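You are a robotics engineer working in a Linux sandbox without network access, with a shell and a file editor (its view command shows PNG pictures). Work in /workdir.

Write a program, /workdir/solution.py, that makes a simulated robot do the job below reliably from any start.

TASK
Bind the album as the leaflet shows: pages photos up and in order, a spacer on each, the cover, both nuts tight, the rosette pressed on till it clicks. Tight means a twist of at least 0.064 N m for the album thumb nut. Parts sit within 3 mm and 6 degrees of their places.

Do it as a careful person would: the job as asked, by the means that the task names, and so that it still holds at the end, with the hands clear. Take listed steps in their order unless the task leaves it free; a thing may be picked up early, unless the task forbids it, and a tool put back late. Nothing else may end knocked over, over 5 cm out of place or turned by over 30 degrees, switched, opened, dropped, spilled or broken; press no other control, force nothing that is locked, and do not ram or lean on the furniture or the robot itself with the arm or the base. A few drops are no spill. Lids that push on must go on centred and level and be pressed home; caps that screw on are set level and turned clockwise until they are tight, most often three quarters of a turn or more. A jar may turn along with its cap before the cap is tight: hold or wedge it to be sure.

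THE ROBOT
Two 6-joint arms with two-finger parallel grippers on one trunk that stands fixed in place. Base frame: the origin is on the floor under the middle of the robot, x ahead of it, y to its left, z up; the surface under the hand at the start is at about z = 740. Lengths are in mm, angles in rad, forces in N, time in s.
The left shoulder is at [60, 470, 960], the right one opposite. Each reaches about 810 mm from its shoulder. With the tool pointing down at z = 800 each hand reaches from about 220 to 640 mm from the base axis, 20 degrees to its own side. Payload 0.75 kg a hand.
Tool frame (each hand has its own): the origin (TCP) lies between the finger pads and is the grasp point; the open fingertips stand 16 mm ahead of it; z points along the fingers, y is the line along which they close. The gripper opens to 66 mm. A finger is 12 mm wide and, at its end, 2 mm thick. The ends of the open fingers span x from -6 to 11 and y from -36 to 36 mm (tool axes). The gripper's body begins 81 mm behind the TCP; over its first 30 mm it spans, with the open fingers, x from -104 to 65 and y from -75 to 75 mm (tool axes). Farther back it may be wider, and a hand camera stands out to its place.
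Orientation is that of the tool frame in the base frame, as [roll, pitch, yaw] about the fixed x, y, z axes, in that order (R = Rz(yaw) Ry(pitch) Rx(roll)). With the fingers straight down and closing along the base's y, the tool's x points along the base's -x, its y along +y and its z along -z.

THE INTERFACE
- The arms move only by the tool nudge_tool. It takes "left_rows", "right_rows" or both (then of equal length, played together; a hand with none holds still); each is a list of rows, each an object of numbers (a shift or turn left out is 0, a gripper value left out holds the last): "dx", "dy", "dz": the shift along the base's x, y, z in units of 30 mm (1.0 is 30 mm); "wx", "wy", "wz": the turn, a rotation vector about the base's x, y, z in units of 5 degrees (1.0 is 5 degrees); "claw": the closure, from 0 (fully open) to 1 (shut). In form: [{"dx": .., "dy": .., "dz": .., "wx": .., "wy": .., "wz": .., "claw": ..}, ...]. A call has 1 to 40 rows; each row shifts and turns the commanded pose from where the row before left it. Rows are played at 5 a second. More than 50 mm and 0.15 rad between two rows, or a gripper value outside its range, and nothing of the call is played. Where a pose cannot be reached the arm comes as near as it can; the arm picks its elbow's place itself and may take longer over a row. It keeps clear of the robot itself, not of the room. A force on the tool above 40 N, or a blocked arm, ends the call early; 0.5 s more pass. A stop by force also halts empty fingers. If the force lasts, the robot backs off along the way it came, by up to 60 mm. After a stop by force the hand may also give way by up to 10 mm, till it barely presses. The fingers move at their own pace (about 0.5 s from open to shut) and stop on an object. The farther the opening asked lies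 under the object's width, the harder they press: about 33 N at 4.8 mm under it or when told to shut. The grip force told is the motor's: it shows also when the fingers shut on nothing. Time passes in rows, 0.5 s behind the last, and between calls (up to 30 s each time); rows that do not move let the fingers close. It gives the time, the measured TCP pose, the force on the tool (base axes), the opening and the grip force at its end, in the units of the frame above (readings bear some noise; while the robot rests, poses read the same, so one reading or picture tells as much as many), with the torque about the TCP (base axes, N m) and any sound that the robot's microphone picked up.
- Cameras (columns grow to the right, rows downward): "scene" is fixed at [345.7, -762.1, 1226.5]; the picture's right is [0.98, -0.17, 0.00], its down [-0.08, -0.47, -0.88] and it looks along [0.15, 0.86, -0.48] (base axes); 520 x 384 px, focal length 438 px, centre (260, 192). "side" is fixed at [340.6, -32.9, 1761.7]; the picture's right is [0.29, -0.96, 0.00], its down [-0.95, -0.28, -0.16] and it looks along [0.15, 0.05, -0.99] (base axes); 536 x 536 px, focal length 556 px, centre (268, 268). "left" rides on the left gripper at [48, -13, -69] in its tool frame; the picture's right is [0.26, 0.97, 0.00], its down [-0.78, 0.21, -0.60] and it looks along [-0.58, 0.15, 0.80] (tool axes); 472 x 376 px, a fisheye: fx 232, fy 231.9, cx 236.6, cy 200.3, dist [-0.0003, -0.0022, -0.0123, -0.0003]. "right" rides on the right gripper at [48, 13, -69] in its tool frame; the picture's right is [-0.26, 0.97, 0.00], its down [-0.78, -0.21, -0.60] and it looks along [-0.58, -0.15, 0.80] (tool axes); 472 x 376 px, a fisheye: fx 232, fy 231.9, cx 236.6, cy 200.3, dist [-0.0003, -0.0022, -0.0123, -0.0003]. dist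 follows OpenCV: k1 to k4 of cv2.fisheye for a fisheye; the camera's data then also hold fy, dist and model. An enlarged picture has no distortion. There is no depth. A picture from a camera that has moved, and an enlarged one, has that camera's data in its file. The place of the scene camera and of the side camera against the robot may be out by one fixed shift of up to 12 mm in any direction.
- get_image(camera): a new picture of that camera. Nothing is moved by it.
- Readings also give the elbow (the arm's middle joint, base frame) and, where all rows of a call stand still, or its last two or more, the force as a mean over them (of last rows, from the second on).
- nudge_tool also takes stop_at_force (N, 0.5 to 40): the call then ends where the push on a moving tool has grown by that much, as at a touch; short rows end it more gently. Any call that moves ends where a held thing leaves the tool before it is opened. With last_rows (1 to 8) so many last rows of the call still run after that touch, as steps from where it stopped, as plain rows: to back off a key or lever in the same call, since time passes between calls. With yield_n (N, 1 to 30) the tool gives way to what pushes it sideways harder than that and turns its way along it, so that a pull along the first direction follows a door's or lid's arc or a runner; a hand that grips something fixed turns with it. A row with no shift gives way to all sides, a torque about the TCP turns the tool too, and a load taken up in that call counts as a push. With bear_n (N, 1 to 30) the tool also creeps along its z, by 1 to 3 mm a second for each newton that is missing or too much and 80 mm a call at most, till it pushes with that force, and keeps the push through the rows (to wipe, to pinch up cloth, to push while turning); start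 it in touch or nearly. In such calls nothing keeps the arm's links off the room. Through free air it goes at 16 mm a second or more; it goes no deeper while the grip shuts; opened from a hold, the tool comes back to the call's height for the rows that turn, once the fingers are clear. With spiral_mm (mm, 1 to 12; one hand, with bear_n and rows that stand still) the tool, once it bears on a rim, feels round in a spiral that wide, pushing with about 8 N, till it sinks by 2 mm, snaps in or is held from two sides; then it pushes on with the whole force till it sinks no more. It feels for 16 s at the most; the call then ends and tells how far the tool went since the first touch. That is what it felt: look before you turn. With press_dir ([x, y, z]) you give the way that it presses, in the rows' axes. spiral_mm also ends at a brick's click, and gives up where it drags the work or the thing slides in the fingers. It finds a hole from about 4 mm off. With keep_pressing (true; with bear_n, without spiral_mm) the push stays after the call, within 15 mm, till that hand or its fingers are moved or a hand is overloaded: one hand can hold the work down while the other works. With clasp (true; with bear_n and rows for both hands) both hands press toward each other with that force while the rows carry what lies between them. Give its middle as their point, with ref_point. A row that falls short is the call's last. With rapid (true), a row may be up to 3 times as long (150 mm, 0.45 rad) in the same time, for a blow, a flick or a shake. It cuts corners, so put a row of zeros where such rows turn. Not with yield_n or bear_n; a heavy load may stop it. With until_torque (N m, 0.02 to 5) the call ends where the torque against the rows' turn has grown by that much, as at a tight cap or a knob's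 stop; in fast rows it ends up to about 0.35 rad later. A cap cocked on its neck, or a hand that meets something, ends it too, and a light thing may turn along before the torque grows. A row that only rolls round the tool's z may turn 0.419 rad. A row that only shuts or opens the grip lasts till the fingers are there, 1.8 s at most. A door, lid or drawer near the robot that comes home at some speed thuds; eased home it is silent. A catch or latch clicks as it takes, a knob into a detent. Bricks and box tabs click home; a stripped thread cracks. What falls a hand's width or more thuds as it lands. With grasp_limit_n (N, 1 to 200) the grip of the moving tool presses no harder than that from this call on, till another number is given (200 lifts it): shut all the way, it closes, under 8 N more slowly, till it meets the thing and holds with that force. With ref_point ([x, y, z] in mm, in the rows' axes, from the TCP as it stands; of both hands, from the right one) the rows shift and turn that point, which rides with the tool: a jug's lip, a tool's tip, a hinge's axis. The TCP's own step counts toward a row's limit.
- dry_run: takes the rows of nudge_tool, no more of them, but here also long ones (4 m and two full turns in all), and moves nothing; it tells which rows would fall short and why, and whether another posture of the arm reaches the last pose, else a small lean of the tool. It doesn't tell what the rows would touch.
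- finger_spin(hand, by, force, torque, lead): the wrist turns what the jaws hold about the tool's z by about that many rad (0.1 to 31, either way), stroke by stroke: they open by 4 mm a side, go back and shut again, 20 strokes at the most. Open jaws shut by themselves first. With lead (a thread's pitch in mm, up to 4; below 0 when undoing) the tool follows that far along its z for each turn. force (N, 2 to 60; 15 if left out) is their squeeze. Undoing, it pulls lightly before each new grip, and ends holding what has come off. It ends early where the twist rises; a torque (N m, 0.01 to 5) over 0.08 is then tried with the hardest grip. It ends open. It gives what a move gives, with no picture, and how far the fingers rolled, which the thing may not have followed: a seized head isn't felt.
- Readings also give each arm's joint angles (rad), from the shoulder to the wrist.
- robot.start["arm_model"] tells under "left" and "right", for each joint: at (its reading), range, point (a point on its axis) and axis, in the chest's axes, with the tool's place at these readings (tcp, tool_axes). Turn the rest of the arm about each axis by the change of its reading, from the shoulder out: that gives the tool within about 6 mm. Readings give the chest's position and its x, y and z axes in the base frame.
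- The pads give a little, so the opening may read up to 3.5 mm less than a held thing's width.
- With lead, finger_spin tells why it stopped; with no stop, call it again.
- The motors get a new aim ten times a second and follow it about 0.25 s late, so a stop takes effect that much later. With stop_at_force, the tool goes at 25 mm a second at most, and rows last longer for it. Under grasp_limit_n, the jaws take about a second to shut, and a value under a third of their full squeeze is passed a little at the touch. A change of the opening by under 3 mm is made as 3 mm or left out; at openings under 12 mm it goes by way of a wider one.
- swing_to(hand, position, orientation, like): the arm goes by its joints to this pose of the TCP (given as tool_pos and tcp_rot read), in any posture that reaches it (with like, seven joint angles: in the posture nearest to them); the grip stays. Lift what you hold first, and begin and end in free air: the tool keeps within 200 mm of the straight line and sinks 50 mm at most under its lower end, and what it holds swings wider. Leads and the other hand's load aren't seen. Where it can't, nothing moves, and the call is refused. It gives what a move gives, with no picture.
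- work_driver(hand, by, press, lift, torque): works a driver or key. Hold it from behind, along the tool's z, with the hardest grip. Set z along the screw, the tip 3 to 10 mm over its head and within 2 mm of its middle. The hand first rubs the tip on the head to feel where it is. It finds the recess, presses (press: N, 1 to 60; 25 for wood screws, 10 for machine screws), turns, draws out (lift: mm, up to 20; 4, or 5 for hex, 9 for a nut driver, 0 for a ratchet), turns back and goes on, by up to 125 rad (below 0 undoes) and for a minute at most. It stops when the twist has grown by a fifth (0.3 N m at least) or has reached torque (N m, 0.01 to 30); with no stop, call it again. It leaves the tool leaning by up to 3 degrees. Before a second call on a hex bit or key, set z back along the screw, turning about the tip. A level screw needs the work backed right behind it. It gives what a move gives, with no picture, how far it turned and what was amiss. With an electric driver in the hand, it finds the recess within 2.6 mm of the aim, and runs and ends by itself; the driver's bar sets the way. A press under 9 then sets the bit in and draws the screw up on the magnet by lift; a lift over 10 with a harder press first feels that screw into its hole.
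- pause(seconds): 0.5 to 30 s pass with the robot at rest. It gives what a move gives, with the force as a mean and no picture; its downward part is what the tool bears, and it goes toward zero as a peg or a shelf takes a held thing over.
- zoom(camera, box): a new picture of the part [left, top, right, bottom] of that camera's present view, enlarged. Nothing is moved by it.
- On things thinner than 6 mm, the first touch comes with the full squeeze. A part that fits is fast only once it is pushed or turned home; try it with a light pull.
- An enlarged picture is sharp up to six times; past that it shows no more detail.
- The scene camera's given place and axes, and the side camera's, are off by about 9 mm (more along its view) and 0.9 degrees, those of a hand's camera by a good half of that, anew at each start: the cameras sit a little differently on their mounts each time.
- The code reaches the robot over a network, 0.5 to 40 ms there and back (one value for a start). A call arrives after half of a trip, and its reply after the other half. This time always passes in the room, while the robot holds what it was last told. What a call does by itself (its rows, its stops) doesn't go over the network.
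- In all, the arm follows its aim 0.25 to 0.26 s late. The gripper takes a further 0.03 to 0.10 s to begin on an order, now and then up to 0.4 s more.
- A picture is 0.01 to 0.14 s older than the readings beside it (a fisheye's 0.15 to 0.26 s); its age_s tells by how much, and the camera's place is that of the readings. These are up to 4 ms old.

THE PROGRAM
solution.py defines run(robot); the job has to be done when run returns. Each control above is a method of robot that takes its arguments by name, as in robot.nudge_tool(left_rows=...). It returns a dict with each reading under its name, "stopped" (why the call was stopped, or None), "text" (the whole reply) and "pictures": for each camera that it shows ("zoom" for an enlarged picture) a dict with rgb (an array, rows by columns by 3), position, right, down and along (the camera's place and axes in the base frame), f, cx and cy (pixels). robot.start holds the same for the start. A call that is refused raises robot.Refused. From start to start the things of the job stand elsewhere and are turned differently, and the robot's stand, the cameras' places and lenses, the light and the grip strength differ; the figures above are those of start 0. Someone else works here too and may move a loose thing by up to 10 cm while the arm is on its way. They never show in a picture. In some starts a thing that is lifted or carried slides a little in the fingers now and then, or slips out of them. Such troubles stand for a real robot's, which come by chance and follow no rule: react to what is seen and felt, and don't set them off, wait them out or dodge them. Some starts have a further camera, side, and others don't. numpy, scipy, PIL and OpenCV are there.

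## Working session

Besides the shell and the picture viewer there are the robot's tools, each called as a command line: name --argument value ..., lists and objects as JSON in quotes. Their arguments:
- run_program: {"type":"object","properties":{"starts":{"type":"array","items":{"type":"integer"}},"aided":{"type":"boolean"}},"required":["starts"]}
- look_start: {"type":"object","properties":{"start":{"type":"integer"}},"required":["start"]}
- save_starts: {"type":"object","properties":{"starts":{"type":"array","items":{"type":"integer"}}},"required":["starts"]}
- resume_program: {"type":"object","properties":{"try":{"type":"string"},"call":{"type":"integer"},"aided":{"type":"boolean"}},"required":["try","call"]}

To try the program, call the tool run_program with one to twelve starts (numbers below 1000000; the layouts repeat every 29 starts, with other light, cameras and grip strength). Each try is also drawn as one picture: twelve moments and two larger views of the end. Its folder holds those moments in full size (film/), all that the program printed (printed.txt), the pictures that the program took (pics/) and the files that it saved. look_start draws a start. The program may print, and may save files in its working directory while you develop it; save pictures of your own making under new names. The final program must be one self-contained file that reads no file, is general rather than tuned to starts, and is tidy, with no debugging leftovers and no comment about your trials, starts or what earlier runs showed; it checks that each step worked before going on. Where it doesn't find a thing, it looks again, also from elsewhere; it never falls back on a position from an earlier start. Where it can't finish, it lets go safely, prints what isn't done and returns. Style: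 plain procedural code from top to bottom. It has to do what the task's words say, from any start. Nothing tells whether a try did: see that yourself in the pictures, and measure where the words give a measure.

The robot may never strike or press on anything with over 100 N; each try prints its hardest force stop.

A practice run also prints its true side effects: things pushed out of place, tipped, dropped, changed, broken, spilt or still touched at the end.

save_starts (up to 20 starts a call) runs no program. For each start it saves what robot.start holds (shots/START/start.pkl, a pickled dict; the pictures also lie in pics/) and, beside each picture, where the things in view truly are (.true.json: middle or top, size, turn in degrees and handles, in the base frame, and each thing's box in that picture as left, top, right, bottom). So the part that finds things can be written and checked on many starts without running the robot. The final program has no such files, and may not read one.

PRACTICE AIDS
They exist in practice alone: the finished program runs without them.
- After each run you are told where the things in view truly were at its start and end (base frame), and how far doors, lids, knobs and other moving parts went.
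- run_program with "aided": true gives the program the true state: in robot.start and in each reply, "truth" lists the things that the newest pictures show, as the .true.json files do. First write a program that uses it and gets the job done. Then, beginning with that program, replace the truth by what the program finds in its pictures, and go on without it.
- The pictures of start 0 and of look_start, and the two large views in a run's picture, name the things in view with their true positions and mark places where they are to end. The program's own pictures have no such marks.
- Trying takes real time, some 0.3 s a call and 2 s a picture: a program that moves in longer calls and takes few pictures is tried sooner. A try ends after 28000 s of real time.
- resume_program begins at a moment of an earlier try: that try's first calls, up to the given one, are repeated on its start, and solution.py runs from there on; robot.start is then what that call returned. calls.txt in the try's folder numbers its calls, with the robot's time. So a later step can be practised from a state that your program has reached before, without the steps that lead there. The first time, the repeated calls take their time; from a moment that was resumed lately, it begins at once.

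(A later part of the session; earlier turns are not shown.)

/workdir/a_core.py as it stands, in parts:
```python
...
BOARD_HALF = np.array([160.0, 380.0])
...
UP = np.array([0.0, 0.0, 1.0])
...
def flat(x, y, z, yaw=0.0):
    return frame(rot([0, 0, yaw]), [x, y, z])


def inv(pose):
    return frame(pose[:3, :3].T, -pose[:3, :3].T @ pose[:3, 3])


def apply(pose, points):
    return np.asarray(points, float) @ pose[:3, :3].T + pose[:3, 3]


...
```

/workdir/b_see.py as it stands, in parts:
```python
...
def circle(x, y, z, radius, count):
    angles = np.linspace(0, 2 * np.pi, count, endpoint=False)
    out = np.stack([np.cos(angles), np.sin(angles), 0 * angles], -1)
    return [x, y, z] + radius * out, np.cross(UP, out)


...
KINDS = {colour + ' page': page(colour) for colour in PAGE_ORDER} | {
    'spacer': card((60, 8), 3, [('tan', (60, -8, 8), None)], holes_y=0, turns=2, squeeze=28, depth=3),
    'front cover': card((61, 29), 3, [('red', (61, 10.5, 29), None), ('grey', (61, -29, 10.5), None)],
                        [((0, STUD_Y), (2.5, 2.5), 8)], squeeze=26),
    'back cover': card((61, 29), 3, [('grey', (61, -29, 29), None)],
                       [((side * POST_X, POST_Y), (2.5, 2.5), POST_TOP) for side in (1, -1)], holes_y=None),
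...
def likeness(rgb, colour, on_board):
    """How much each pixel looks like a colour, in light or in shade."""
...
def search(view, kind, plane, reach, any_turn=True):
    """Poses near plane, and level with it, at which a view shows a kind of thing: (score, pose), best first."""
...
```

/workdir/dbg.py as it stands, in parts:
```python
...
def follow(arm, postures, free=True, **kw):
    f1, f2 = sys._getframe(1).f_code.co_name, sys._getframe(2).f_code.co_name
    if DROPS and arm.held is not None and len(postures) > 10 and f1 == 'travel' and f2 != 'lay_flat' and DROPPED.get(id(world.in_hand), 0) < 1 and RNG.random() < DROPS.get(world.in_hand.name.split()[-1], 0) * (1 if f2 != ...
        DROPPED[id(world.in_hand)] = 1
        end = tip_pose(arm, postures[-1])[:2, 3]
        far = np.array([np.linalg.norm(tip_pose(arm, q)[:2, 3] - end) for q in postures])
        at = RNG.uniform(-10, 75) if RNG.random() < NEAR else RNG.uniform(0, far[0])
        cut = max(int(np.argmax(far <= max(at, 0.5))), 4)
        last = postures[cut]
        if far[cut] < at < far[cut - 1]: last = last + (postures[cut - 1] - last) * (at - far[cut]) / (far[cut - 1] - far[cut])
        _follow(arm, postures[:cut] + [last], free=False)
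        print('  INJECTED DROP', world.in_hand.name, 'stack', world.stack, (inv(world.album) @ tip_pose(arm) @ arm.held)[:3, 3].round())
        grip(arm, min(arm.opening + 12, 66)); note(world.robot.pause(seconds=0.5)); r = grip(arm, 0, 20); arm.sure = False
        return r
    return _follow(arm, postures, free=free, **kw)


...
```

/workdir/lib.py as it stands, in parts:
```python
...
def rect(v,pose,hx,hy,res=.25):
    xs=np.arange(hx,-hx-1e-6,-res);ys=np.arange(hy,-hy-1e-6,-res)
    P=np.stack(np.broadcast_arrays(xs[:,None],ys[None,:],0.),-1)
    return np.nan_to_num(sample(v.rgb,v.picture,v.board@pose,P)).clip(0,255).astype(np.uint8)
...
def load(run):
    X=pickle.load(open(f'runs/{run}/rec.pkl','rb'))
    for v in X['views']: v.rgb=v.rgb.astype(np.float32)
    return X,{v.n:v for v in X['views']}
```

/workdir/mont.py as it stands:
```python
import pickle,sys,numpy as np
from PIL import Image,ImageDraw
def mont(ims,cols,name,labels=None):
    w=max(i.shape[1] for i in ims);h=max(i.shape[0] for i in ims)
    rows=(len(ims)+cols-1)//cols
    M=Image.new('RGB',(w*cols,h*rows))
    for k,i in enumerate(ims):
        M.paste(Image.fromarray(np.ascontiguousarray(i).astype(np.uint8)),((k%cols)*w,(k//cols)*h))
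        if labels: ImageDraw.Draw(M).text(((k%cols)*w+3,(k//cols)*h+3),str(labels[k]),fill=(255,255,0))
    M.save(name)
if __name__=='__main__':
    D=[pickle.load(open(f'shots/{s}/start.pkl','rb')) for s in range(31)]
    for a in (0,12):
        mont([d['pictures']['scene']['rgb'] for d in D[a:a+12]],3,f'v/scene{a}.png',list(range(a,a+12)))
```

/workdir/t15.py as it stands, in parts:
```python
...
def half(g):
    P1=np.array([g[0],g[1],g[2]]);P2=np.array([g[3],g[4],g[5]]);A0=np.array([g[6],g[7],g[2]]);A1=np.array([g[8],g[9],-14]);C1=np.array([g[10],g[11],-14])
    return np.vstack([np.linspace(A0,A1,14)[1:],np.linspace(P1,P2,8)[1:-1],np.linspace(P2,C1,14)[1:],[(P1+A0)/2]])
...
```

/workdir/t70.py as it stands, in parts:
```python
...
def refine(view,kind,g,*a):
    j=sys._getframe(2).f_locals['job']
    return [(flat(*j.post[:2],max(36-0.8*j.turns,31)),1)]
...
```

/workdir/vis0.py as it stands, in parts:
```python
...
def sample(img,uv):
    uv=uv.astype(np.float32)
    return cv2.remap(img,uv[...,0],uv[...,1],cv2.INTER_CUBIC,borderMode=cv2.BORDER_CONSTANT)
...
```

View /workdir/v/a.png

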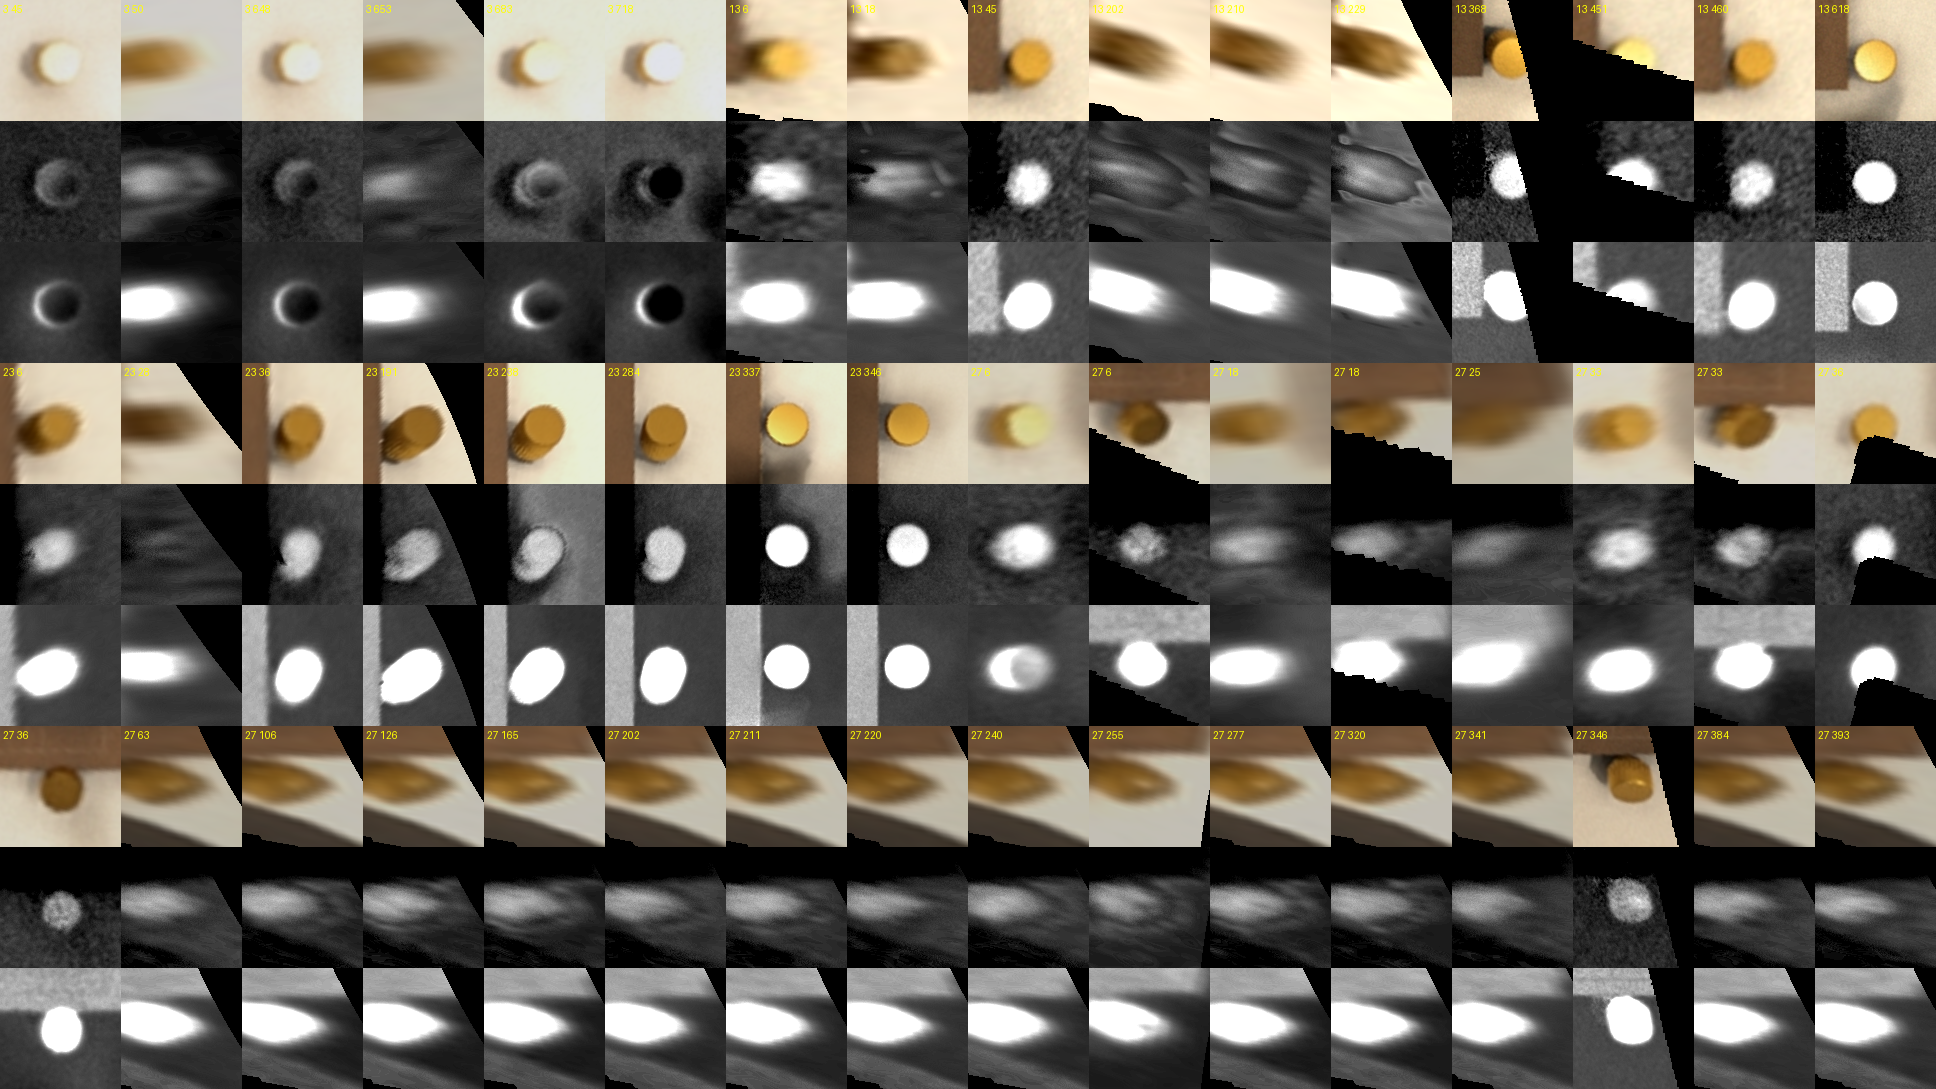

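```bash
cd /workdir && ls -d runs/*start3 runs/*start32 2>/dev/null; for r in runs/033_start3 runs/034_start32; do ls $r/pics 2>/dev/null | wc -l; grep -n "nut" $r/printed.txt | grep "found\|sight\|pick\|plan" | head -12 | cut -c1-170; done; ls runs/033_start3/pics | head -5; df -h /workdir | tail -1
```

```text
runs/033_start3
runs/034_start32
runs/037_start3
0
25:  found nut 0.7 0.75 [  37.4 -347.     0.3] 0.0 False
27:  found nut 0.93 1.0 [  37.8 -346.9    0. ] -0.0 False
28:  found nut 0.49 0.32 [-152.6  375.8   -0.4] 0.0 False
29:  found nut 0.44 0.9 [-93.9 236.9   7.2] 0.0 False
200:  plan nut 7.3 right (39, 0, 0) -15.0 None
201:  sight nut 1.0 [ 0.2  0.5 -1.9 17.9 17.1 -0. ]
202:  pick nut [-0.2  0.4  0.2 -3.8  8.8 -1.1] [ 0.2  0.2  0.4 -5.1  6.5  0.2] 17.1
284:  plan nut 3.1 left (31, 0, 0) 0.0 None
286:  sight nut 0 
288:  found nut 0.81 1.0 [ -3.1 -17.9   8.3] 0.0 False
289:  plan nut 39.9 left (31, 0, 0) -15.0 None
290:  sight nut 0 
0
21:  found nut False 1.0 [  37.4 -346.6    1.6] [0. 1.]
23:  found nut True 0.95 [-70.2 320.2  21.3] [0. 4.]
184:  plan nut 7.3 right (39, np.float64(0.0), 0) -15.0 None
185:  sight nut 1.0 [-0.   0.3 -0.1 13.8  6.2 -0. ]
186:  pick nut [ 1.4 -0.   1.3  0.1  1.1 -2.9] [-1.2 -0.5 -0.9 -4.2 14.7 -0.9] 17.0
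294:  plan nut 3.1 left (31, np.float64(0.0), 0) 30.0 None
295:  sight nut 0.28 [-0.3 -1.3 -0.8  4.9 -0.4 -0. ]
297:Stopped: not found: nut
/dev/vda        252G  6.4G   75G   8% /ls: cannot access 'runs/033_start3/pics': No such file or directory
```

```bash
cd /workdir && cat > t77.py <<'E'
from lib import *
def ring_share(view, kind, pose, radii, on_board, colour):
    points = np.array([circle(0, 0, kind.thick, r, 32)[0] for r in radii])
    rgb = sample(view.soft, view.picture, view.board @ pose, points)
    shown = np.isfinite(rgb[..., 0])
    return ((likeness(rgb, colour, on_board) > 0.3) & shown).sum() / (shown.sum() + 1), shown.mean()
out=[]
for run in sys.argv[1:]:
    for v in pickle.load(open('ds/%s.pkl'%run,'rb')):
        if v.tip[2,3]<80 and v.n%2: continue
        v.rgb=v.rgb.astype(np.float32); v.soft=cv2.GaussianBlur(v.rgb,(5,5),1)
        eye=inv(v.board)[:3,3]
        for name in ('nut','rosette'):
            kind=KINDS[name]; R=kind.half[0]; colour=kind.zones[0][0]
            for h in (0,32):
                found=search(v,kind,flat(*eye[:2],h),330)
                for score,pose in found:
                    pose,q=refine(v,kind,[pose],3,.03)[0]
                    top=apply(pose,kind.thick*UP); ray=top-eye
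                    d=min([np.linalg.norm(np.cross(p+[0,0,kind.thick-6]-eye,ray))/np.linalg.norm(ray) for n,p,t in v.truth if n==name]+[99])
                    tl=[t for n,p,t in v.truth if n==name and np.linalg.norm(np.cross(p+[0,0,kind.thick-6]-eye,ray))/np.linalg.norm(ray)==d]
                    zt=[p[2] for n,p,t in v.truth if n==name and np.linalg.norm(np.cross(p+[0,0,kind.thick-6]-eye,ray))/np.linalg.norm(ray)==d]
                    ob=np.bool_((abs(pose[:2,3])<BOARD_HALF-12).all())
                    i,si=ring_share(v,kind,pose,R*np.array([.45,.6,.75]),np.True_,colour)
                    o,so=ring_share(v,kind,pose,R+np.array([4,6]),ob,colour)
                    c,_=ring_share(v,kind,pose,[1,2],np.True_,colour)
                    out.append(dict(run=run,n=v.n,name=name,h=h,score=score,q=q,d=d,tilt=tl[0] if tl else -1,zt=zt[0] if zt else -99,i=i,o=o,c=c,si=si,so=so,dist=np.linalg.norm(ray),p=pose[:3,3],img=rect(v,pose@flat(0,0,kind.thick),26,26,.8)))
    print(run,len(out),flush=True)
pickle.dump(out,open('ds/feat_%s.pkl'%sys.argv[1],'wb'))
E
(python3 t77.py start3 start13 start23 start9 & python3 t77.py start27 start5 start6 start8 start0; wait) 2>&1 | tail
```

```text
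start27 819
start3 853
start5 1772
start13 2028
start6 2342
start8 3065
start23 3008
start0 3632
start9 3689
```

```bash
cd /workdir && cat > t78.py <<'E'
from lib import *
F=pickle.load(open('ds/feat_start3.pkl','rb'))+pickle.load(open('ds/feat_start27.pkl','rb'))
for name in ('nut','rosette'):
    P=[f for f in F if f['name']==name and f['d']<4 and abs(f['zt']-6-f['h'])<12]
    N=[f for f in F if f['name']==name and f['d']>14]
    print(name,len(P),len(N))
    for lo,hi in((0,170),(170,300),(300,999)):
      for tag,S in(('pos',P),('neg',N)):
        S=[f for f in S if lo<f['dist']<=hi and f['q']>.8 and f['si']>.5]
        if S: print(lo,tag,len(S),' '.join('%s %s'%(k,np.percentile([f[k] for f in S],[1,10,50,90,99])) for k in('score','i','o','c')))
    ok=lambda f:f['q']>.8 and f['i']>.8 and f['o']<.3 and f['si']>.5
    A=[f for f in N if ok(f)]; B=[f for f in P if not ok(f) and f['dist']<300]
    print('false',len(A),'missed',len(B))
    rng=np.random.default_rng(0)
    A=[A[i] for i in rng.permutation(len(A))[:60]];B=[B[i] for i in rng.permutation(len(B))[:60]]
    ims=[cv2.resize(f['img'],(98,98)) for f in A]+[np.zeros((98,98,3),np.uint8)]*(-len(A)%20)+[cv2.resize(f['img'],(98,98)) for f in B]
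    lab=['%d %.1f %.1f'%(f['dist'],f['i'],f['o']) for f in A]+['']*(-len(A)%20)+['%.1f %.1f %.1f'%(f['q'],f['i'],f['o']) for f in B]
    mont(ims,20,'v/%s.png'%name,lab)
a,b=cv2.imread('v/nut.png'),cv2.imread('v/rosette.png'); cv2.imwrite('v/a.png',np.vstack([a,np.full((20,a.shape[1],3),255,np.uint8),b]))
E
python3 t78.py
```

```text
nut 525 2406
0 pos 261 score [0.34 0.57 0.83 0.92 0.98] i [0.86 0.89 0.99 0.99 0.99] o [0.   0.   0.   0.   0.04] c [0.95 0.98 0.98 0.98 0.98]
0 neg 259 score [0.3  0.32 0.39 0.51 0.6 ] i [0.28 0.37 0.6  0.87 0.97] o [0.   0.   0.14 0.31 0.5 ] c [0.   0.14 0.86 0.98 0.98]
170 pos 156 score [0.32 0.38 0.75 0.94 0.99] i [0.5  0.65 0.92 0.99 0.99] o [0.   0.   0.   0.   0.11] c [0.54 0.98 0.98 0.98 0.98]
170 neg 781 score [0.3  0.33 0.41 0.52 0.64] i [0.33 0.4  0.52 0.74 0.97] o [0.   0.   0.06 0.18 0.37] c [0.   0.4  0.86 0.98 0.98]
300 pos 76 score [0.33 0.44 0.69 0.9  0.94] i [0.54 0.77 0.93 0.99 0.99] o [0.   0.   0.   0.05 0.2 ] c [0.98 0.98 0.98 0.98 0.98]
300 neg 295 score [0.3  0.32 0.41 0.54 0.63] i [0.32 0.4  0.54 0.73 0.94] o [0.   0.   0.08 0.19 0.34] c [0.1  0.49 0.98 0.98 0.98]
false 80 missed 78
rosette 65 3611
0 pos 8 score [0.33 0.39 0.66 0.72 0.73] i [0.65 0.66 0.81 0.91 0.93] o [0.   0.   0.   0.13 0.15] c [0. 0. 0. 0. 0.]
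0 neg 531 score [0.3  0.32 0.39 0.54 0.59] i [0.38 0.55 0.72 0.93 0.99] o [0.   0.03 0.16 0.31 0.45] c [0.36 0.77 0.98 0.98 0.98]
170 pos 21 score [0.35 0.45 0.6  0.66 0.7 ] i [0.66 0.69 0.77 0.84 0.92] o [0.   0.   0.   0.03 0.06] c [0.   0.   0.   0.98 0.98]
170 neg 1276 score [0.3  0.34 0.46 0.56 0.59] i [0.51 0.67 0.84 0.97 0.99] o [0.   0.14 0.18 0.35 0.42] c [0.68 0.98 0.98 0.98 0.98]
300 pos 35 score [0.31 0.34 0.48 0.58 0.65] i [0.42 0.53 0.71 0.8  0.91] o [0.   0.   0.   0.09 0.09] c [0.   0.   0.06 0.98 0.98]
300 neg 332 score [0.31 0.34 0.46 0.56 0.6 ] i [0.43 0.67 0.82 0.94 0.98] o [0.   0.14 0.18 0.31 0.37] c [0.98 0.98 0.98 0.98 0.98]
false 882 missed 21
```

View /workdir/v/a.png

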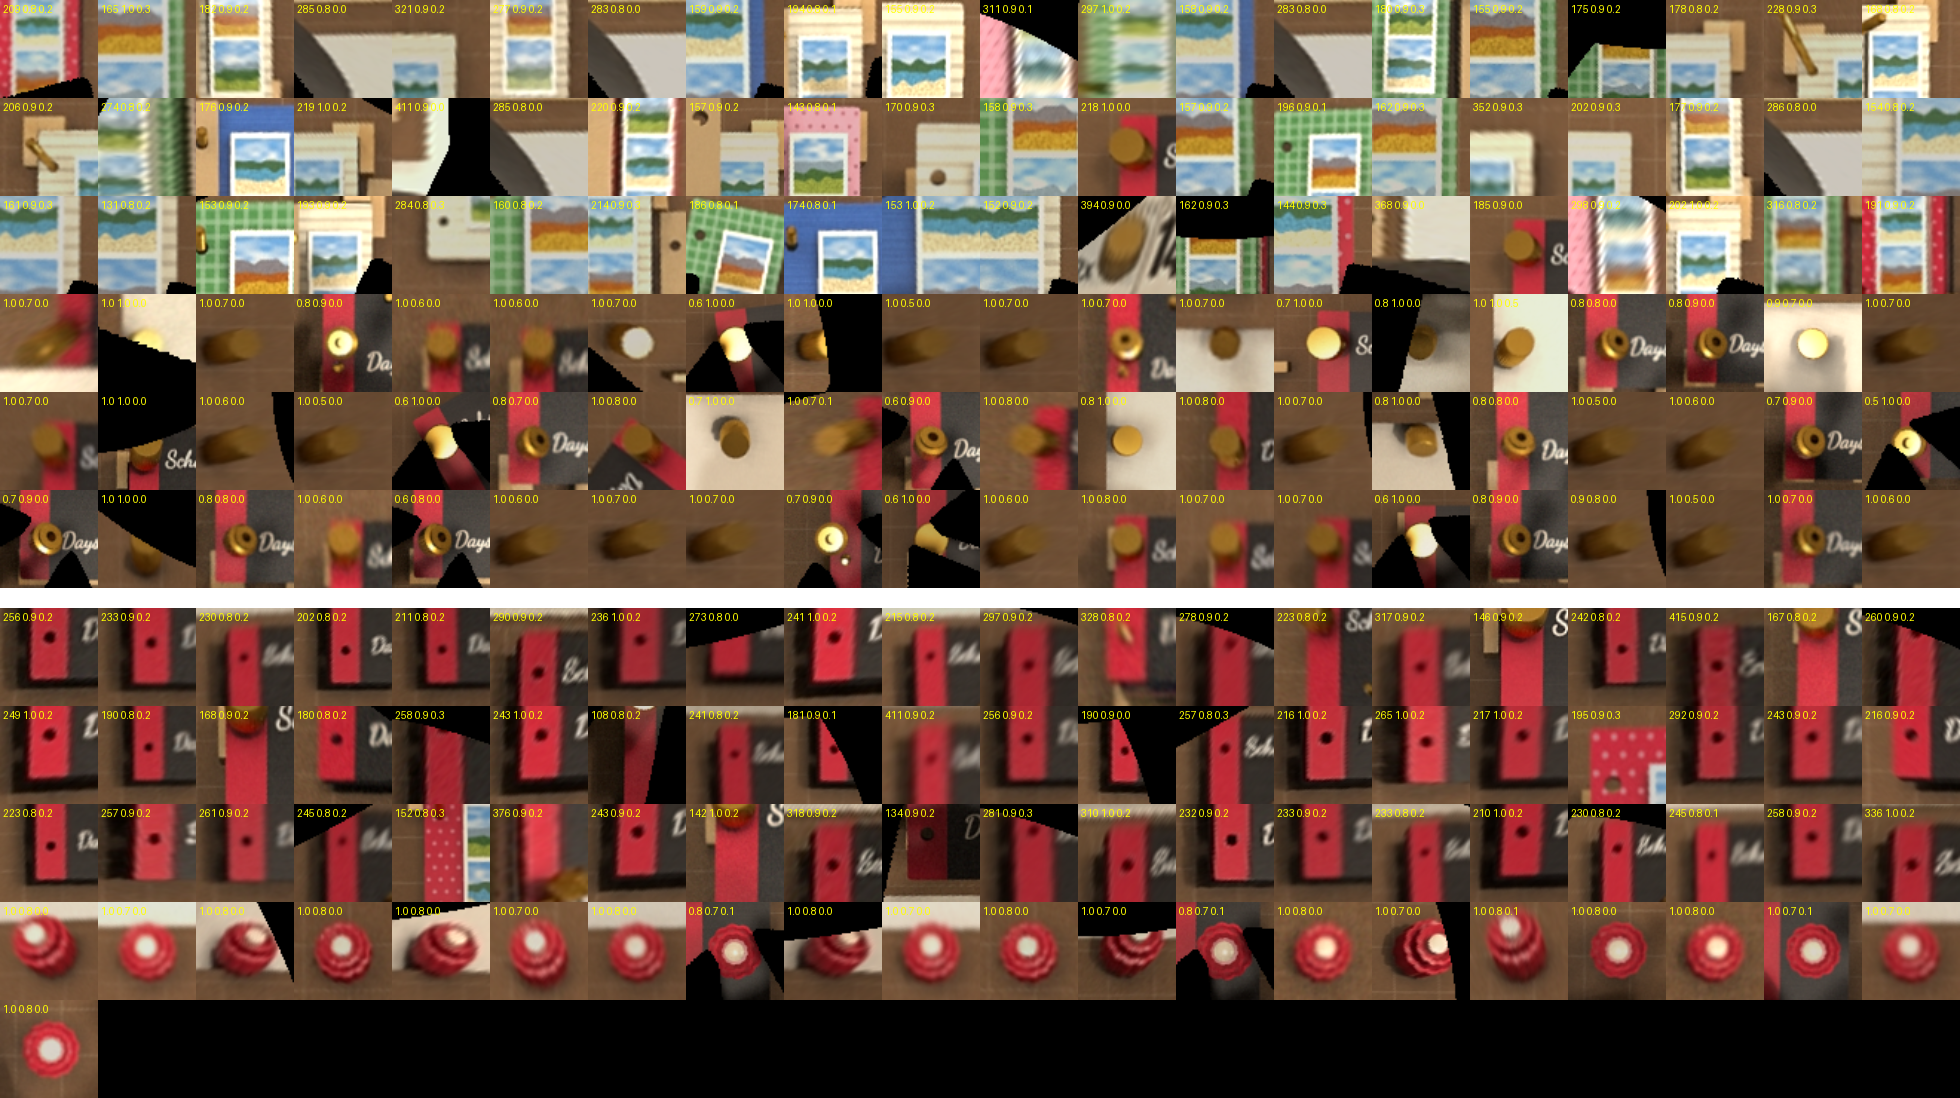

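```bash
cd /workdir && for r in runs/03[467]_start*; do echo "== $r $(grep -c 'left the tool' $r/printed.txt)"; grep -A2 "left the tool\|INJECTED DROP nut\|INJECTED DROP ros" $r/printed.txt | grep -v "^--\|NOLOCK\|locate" | sed 's/nudge_tool\] stopped in//; s/the held thing left the tool.*//' | cut -c1-150 | tr '\n' ' ' | sed 's/\[call/\n[call/g; s/INJECTED/\nINJ/g' | cut -c1-260; echo; done
```

```text
== runs/034_start12 0

== runs/034_start19 1
   
[call 637  row 37 (left hand):    LOOK FOR nut [-97.  37.  73.]   found nut True 0.98 [-115.5   30.5   36.4] [-0.  5.] 

== runs/034_start23 3
   
[call 76  row 2 (left hand):    pick red page [-1.2  0.2 -0.9  4.  10.6  8. ] [-1.   2.3 -2.7 11.  11.8  6.3] 26.9   plan red page 1.3 left (31, -24, 0) -0.0 None    
[call 83  row 2 (left hand):    pick red page [-0.9  0.2 -1.   1.5  3.4 -0.8] [-0.5  2.6 -2.6  4.9  8.3  2.2] 14.0   plan red page 4.2 left (31, -24, 0) -2.0 None    
[call 378  row 19 (right hand):    LOOK FOR nut [ -34. -223.   56.]   found nut False 1.0 [ -42.1 -234.4   -2.9] [-0.  0.] 

== runs/034_start32 0

== runs/034_start35 1
   
[call 86  row 16 (left hand):    LOOK FOR spacer [-66.   3.  68.]   found spacer True 1.0 [-68.2  -2.3   9.2] [-0.  4.] 

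== runs/034_start37 0

== runs/034_start4 0
  
INJ DROP rosette [ 116. -352.   23.]   LOOK FOR rosette [ 119. -352.   28.]   found rosette False 1.0 [ 116.5 -351.5    1.9] [-0.  1.] 

== runs/034_start42 0

== runs/034_start45 1
   
[call 283  row 16 (left hand):    LOOK FOR blue page [-55. 161.  56.]   found blue page False 1.0 [-43.7 177.7   7.5] [5. 6.] 

== runs/034_start5 0
  
INJ DROP nut [-114.  -15.   61.]   LOOK FOR nut [-113.  -13.   68.] 

== runs/034_start7 0

== runs/034_start9 2
   
[call 179  row 1 (left hand):    pick spacer [-1.8  0.2 -1.3  7.6  6.2 -0.3] [-2.9  0.2 -4.   8.3  9.4 -2.2] 0.0   plan spacer 109.1 left (36, 0, 0) 3.0 None   
INJ DROP nut [-41.   7.  57.]   LOOK FOR nut [-40.   8.  63.]   found nut True 1.0 [-40.3   7.   22.5] [0. 2.]   
INJ DROP nut [-42.   7.  52.]   LOOK FOR nut [-40.   8.  58.]   found nut True 1.0 [-41.3   6.1  24.6] [0. 2.]    
[call 604  row 17 (right hand):    LOOK FOR nut [-94.  22.  53.]   found nut True 1.0 [-97.1  34.5  32.4] [0. 3.] 

== runs/036_start0 0

== runs/036_start1 2
   
[call 88  row 3 (left hand):    LOOK FOR red page [-221.   -0.    0.]   found red page True 1.0 [-219.9   -0.3   -6.8] [-219.9   -0.3   -6. ] [127.   0.] T [-220    0   -4] y127 t0 |    
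[call 575  row 11 (left hand):    above [ 2.3 -1.  10.5 -8.9 -8.4  1.4]   LOOK FOR blue page [-53.  -1.  52.] 

== runs/036_start13 1
   
[call 120  row 2 (right hand):    pick red page [-0.4  0.5 -1.  -3.5  3.   0.8] [-0.7 -0.9 -2.  -6.1  2.8 -5.8] 27.0   plan red page 8.6 right [36, -34, 0, 5.5] 1.0 None hind 4.3 

== runs/036_start16 2
   
[call 148  row 7 (left hand):    LOOK FOR cream page [-111.  150.   19.]   found cream page False 1.0 [-81.7 154.2   8. ] [-81.7 154.2   8. ] [-0.  1.] T [-82 154   9] y0 t0 |    
[call 294  row 8 (left hand):    LOOK FOR cream page [-23.  68.  47.]   found cream page False 1.0 [ 7.4 65.9  4.3] [ 7.7 65.8  3. ] [-4.  5.] T [ 7 66  5] y-3 t6 | 

== runs/036_start2 0

== runs/036_start4 2
   
[call 125  row 12 (left hand):    LOOK FOR spacer [-62.  11.  58.]   found spacer True 0.99 [-62.8   8.5   7.8] [-62.7   8.4   6.8] [ 0. 12.] T [-63   9   9] y0 t12 |    
[call 385  row 11 (left hand):    LOOK FOR pink page [19. 72. 55.]   found pink page False 1.0 [20.3 68.9  0.6] [20.3 68.9  0. ] [1. 1.] T [20 69  2] y1 t0 | 

== runs/036_start5 0

== runs/036_start6 2
   
[call 150  row 1 (left hand):    pick cream page [  0.3   1.3  -0.4  -5.4  -8.6 -13.2] [-0.3  1.1 -0.7 -8.9 -7.7 -7.7] 26.0   plan cream page 4.0 left [31, -12, 0, 5.5] -2.0 None hind 3.7    
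[call 328  row 13 (left hand):    
INJ DROP spacer stack 15.0 [-15.   1.  47.]   LOOK FOR spacer [-71.   0.  51.] 

== runs/036_start8 3
   
[call 224  row 18 (left hand):    LOOK FOR green page [  9. 201.  42.]   found green page False 1.0 [ 10.4 198.3  11.3] [ 10.4 198.3  11.3] [0. 3.] T [ 10 198  13] y0 t3 |    
[call 356  row 10 (left hand):    LOOK FOR spacer [-56.  19.  61.]   found spacer True 0.98 [-54.1  18.   33.4] [-54.1  18.   33.4] [-2. 16.] T [-55  18  36] y179 t135 |    
[call 439  row 9 (left hand):    above [  3.2  -0.2  12.  -10.9 -10.6   3.5]   LOOK FOR blue page [-52.  -0.  53.] 

== runs/037_start0 0
  
INJ DROP nut stack 31.0 [ -1. -19.  53.]   LOOK FOR nut [-56. -18.  55.]   found nut True 1.0 [-54.8 -24.5  21.1] [-55.6 -23.3  31. ] [0. 2.] T [-186 -310    0] y128 t0 | T [-56 -23  36] y-51 t0 |   
INJ DROP nut stack 31.0 [-50. -26.  40.]   LOOK FOR nut [-105.  -26.   49.]   fallen? 244.5625 [4.3 4.5] 0.02 [0.18 0.98] [0.5 0.2] 

== runs/037_start13 0
  
INJ DROP nut stack 31.0 [-11. -22.  47.]   LOOK FOR nut [-64. -21.  53.]   found nut False 1.0 [-43.  -48.2   3. ] [-67.  -22.5  31. ] [0. 2.] T [-150 -390    0] y-58 t0 | T [-67 -23  36] y36 t0 |   
INJ DROP nut stack 31.0 [-64.  -5.  54.]   LOOK FOR nut [-118.   -4.   60.]   found nut False 1.0 [-142.    -4.1   -1. ] [-141.9   -4.2    0. ] [-0.  0.] T [-143   -3    6] y-45 t180 | T [-16  20  37] y111 t0 |   
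INJ DROP rosette stack 31.0 [ 112. -183.   19.]   LOOK FOR rosette [  58. -184.   24.]   found rosette False 1.0 [  56.6 -181.7    3.9] [  56.7 -181.4    0. ] [0. 3.] T [  61 -181   10] y256 t17 | 

== runs/037_start23 0
  
INJ DROP nut stack 31.0 [-34. -44.  45.]   LOOK FOR nut [-87. -42.  51.] 

== runs/037_start27 1
  
INJ DROP nut stack 31.0 [-50. -18.  60.]   LOOK FOR nut [-104.  -17.   68.]   found nut True 1.0 [-105.3  -18.5   25. ] [-105.9  -17.9   31. ] [0. 2.] T [-106  -18   36] y-7 t0 | T [-15  20  37] y-81 t0 |    shut [ 0.2  1.2 -0.4] 17.1   
[call 793  row 23 (left hand):    turn 90.0 [ 6.4 -1.5  5.9] 0.06 2069.8 [456  79 784] -42 6 | [536  78 784] -171 6 | [496  57 768] -90 6 |   nut 1.0 [-0.6 -0.1] 32.8 [-552.   -55.5] [456  75 783] -42 0 | [536  75 783] -171 0 | [496  55 765] -90 0 |   
INJ DROP rosette stack 31.0 [  7. -71.  43.]   LOOK FOR rosette [-45. -69.  48.]   found rosette False 1.0 [-47.1 -69.3  -2.3] [-47.1 -69.5   0. ] [0. 1.] T [-48 -70   6] y98 t0 | 

== runs/037_start3 0

== runs/037_start5 0

== runs/037_start6 1
   
[call 438  row 9 (left hand):    LOOK FOR nut [-62. -45.  70.]   found nut True 1.0 [  9.2 -47.6  36.4] [ 31.6 -49.6   0. ] [-0.  4.] T [  5 -47  47] y9 t6 | T [  -6 -408    0] y-9 t0 | 

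== runs/037_start8 4
   
[call 133  row 10 (left hand):    
INJ DROP spacer stack 10.0 [-50. -65.  24.]   LOOK FOR spacer [-104.  -65.   27.]    
[call 295  row 11 (left hand):    
INJ DROP spacer stack 20.0 [-35. -52.  36.]   LOOK FOR spacer [-90. -53.  40.]   
INJ DROP nut stack 31.0 [ -70. -102.   23.]   LOOK FOR nut [-124. -101.   28.]   found nut False 1.0 [-124.6 -101.3    1.3] [-124.5 -101.2    0. ] [-0.  0.] T [-15  19  37] y250 t0 | T [-124 -102    6] y-22 t0 |    shut [-0.2 -0.  -0.7] 16.8   
[call 719  row 19 (left hand):    turn 76.0 [-7.6 -3.9  2. ] -0.03 1867.0 [541 120 783] 160 0 | [461 120 783] -42 0 | [501 100 765] -90 0 |    shut [0.4 0.2 0.7] 16.8   
[call 731  row 21 (left hand):    turn 83.0 [6.8 1.7 8.9] 0.02 1900.8 [537 126 790] 161 7 | [457 124 785] -40 7 | [499 103 771] -89 7 |   nut 1.0 [-2.1 -1.4] 32.1 [-550.3  -95.7] [538 121 789] 161 3 | [458 119 786] -40 3 | [499 101 768] -88 3 | 

== runs/037_start9 1
   
[call 287  row 14 (left hand):    LOOK FOR spacer [-115.  -41.   41.]   found spacer False 1.0 [-120.2  -42.6    4. ] [-120.2  -42.6    4. ] [159.   1.] T [-121  -43    6] y-21 t32 | 
```

```bash
cd /workdir && cat > t79.py <<'E'
import pickle, sys, re, glob, numpy as np
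np.set_printoptions(suppress=True, linewidth=220, precision=1)
A=[];y=[]
for run in sorted(glob.glob('runs/037_*')):
    R=pickle.load(open(run+'/rec.pkl','rb'))['rec']
    cps=[(m[1],int(m[2]),int(m[3])) for m in re.finditer(r'CHECKPOINT (.*) call (\d+) real (\d+)',open(run+'/printed.txt').read())]
    clock=np.maximum.accumulate([r.get('clock',0) or 0 for _,_,r in R])
    for (n0,c0,t0),(n1,c1,t1) in zip(cps,cps[1:]):
        g=b=0;pics=0
        for i in range(c0,c1):
            k,kw,r=R[i]; pics+=k=='get_image'
            if k=='nudge_tool':
                h='left' if 'left_rows' in kw else 'right'; rows=kw[h+'_rows']; dt=clock[i]-clock[i-1]
                if 'screw' in n1 and 'grasp_limit_n' in kw and len(rows)>5: b+=dt
                elif 'screw' in n1 and R[i-1][0]=='nudge_tool' and len(R[i-1][1].get(h+'_rows',[]))>5 and 'grasp_limit_n' in R[i-1][1]: g+=dt
        if 'stack' not in n1 or 'cover' in n1 or 'red' in n1: print(run[9:],n1,'real',t1-t0,'sim %.0f'%(clock[c1-1]-clock[c0-1]),'turn %.0f back %.0f pics %d calls %d'%(g,b,pics,c1-c0))
    d=[clock[i]-clock[i-1] for i,(k,kw,r) in enumerate(R) if kw.get('grasp_limit_n')==15]
    print('   grip15',np.round(d,1), 'after pic', np.median([clock[i]-clock[i-1] for i in range(1,len(R)) if R[i-1][0]=='get_image' and R[i][0]=='nudge_tool' and len(list(R[i][1].values())[0])==2]))
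E
python3 t79.py; tail -n 22 runs/037_start8/printed.txt | cut -c1-200
```

```text
start0 stack_up red page real 81 sim 53 turn 0 back 0 pics 6 calls 22
start0 stack_up front cover real 155 sim 63 turn 0 back 0 pics 6 calls 25
start0 screw_on nut real 1712 sim 519 turn 188 back 180 pics 23 calls 177
start0 screw_on nut real 2061 sim 558 turn 190 back 177 pics 25 calls 176
start0 press_on rosette real 100 sim 66 turn 0 back 0 pics 5 calls 30
   grip15 [1.7 1.7 1.7 1.7 1.7 1.8 1.8] after pic 1.3000000000000966
start13 stack_up red page real 106 sim 93 turn 0 back 0 pics 7 calls 37
start13 stack_up front cover real 153 sim 64 turn 0 back 0 pics 6 calls 25
start13 screw_on nut real 2559 sim 539 turn 186 back 182 pics 28 calls 202
start13 screw_on nut real 3021 sim 1083 turn 222 back 213 pics 88 calls 436
start13 press_on rosette real 248 sim 217 turn 0 back 0 pics 15 calls 96
   grip15 [1.9 1.7 2.  1.7 1.7 1.7 1.8 1.7 2.7 2.7 2.5 1.7 1.7] after pic 1.2999999999999545
start23 stack_up red page real 66 sim 51 turn 0 back 0 pics 6 calls 22
start23 stack_up front cover real 172 sim 70 turn 0 back 0 pics 7 calls 28
start23 screw_on nut real 2277 sim 493 turn 183 back 209 pics 18 calls 194
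   grip15 [2.2 1.7 1.7 1.5 1.7] after pic 1.1999999999999886
start27 stack_up red page real 81 sim 53 turn 0 back 0 pics 6 calls 22
start27 stack_up front cover real 160 sim 63 turn 0 back 0 pics 6 calls 25
start27 screw_on nut real 2012 sim 526 turn 197 back 204 pics 21 calls 179
start27 screw_on nut real 1706 sim 474 turn 155 back 150 pics 22 calls 155
start27 press_on rosette real 127 sim 110 turn 0 back 0 pics 9 calls 52
   grip15 [2.2 1.9 2.  1.8 1.8 1.7 1.8 1.7] after pic 1.300000000000182
start3 stack_up red page real 238 sim 195 turn 0 back 0 pics 19 calls 81
start3 stack_up front cover real 138 sim 62 turn 0 back 0 pics 6 calls 25
start3 screw_on nut real 2513 sim 563 turn 221 back 254 pics 20 calls 232
   grip15 [1.7] after pic 1.2999999999999545
start5 stack_up red page real 75 sim 52 turn 0 back 0 pics 6 calls 22
start5 stack_up front cover real 132 sim 66 turn 0 back 0 pics 6 calls 26
start5 screw_on nut real 2505 sim 616 turn 251 back 290 pics 23 calls 258
start5 screw_on nut real 2160 sim 479 turn 197 back 200 pics 19 calls 178
start5 press_on rosette real 87 sim 109 turn 0 back 0 pics 12 calls 53
   grip15 [1.7 1.7 1.9] after pic 1.2999999999999545
start6 stack_up red page real 72 sim 52 turn 0 back 0 pics 6 calls 22
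start6 stack_up front cover real 195 sim 107 turn 0 back 0 pics 9 calls 46
   grip15 [2.1 1.7] after pic 1.2999999999999545
start8 stack_up red page real 79 sim 52 turn 0 back 0 pics 6 calls 22
start8 stack_up front cover real 151 sim 82 turn 0 back 0 pics 7 calls 36
start8 screw_on nut real 2139 sim 504 turn 222 back 204 pics 22 calls 157
start8 screw_on nut real 2348 sim 588 turn 234 back 218 pics 26 calls 189
start8 press_on rosette real 90 sim 66 turn 0 back 0 pics 5 calls 30
   grip15 [1.5 1.5 1.5 1.7] after pic 1.299999999999983
start9 stack_up red page real 75 sim 52 turn 0 back 0 pics 6 calls 22
   grip15 [] after pic 1.3000000000000114
  tight? 10.41 0.12 30.7 0.017 [ 1. -3.  6. -2. -2.  3.] [-1.33 -2.66  0.  ]
CHECKPOINT screw_on nut call 769 real 5831
  plan rosette 4.3 right [39, 0, 0, -1.5] 15.0 None hind 0.0
  locate right 186 0.95 0.11 [-3.5 -1.9  0.6  6.6  0.8 -9.2]
  sight rosette 1.0 [ 1.8 -1.6  0.9 12.8 11.4  0. ]
  pick rosette [ 0.9 -1.7  0.7 -2.2  2.7 -4.3] [ 1.1 -1.6  0.5 -3.2  1.8 -3.5] 29.4
  hold 0.86 [-0.8  0.1 -0.1 -2.3  3.8 -0. ] 29.2
  stud 0.87 [-0.6  0.6  5. ]
  above [-1.4 -1.4 10.  -9.   2.2  2. ]
  above [-0.2  0.4  6.9  3.9 -2.4 -0.2]
  hold 0.98 [-0.3 -0.  -0.  -7.  10.1 -0. ] 28.8
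  hold 0.94 [ 0.1 -0.1 -0.1 -5.2  3.8  0. ] 28.8
  in [ 0.9 -0.7 -4.9 -7.1 -2.5 -0.5]
  touch [-0.1  1.4  3.1  6.5 -5.   5.3]
  press 8 [-1.0, -0.7, 7.6] [-1.4  0.4  1.8  4.   7.3  4.7] [537 122 783] 160 0 | [457 121 783] -41 0 | [497  93 783] 65 2 | [497 102 765] -89 0 |
   [call 794 nudge_tool] heard: snap
  press 13 [-0.5, -1.5, 12.5] [-1.6  0.2  1.3  2.1  9.2  2.2] [537 122 783] 160 0 | [457 121 783] -41 0 | [497  92 782] 65 1 | [497 102 765] -89 0 |
  sight rosette 1.0 [ -0.1  -0.8   2.3  12.6 -14.    0. ]
CHECKPOINT press_on rosette call 799 real 5921
The album is bound.
calls 803 real 5926 18:22 20:01 
........................................................................................................................................................................................................
```

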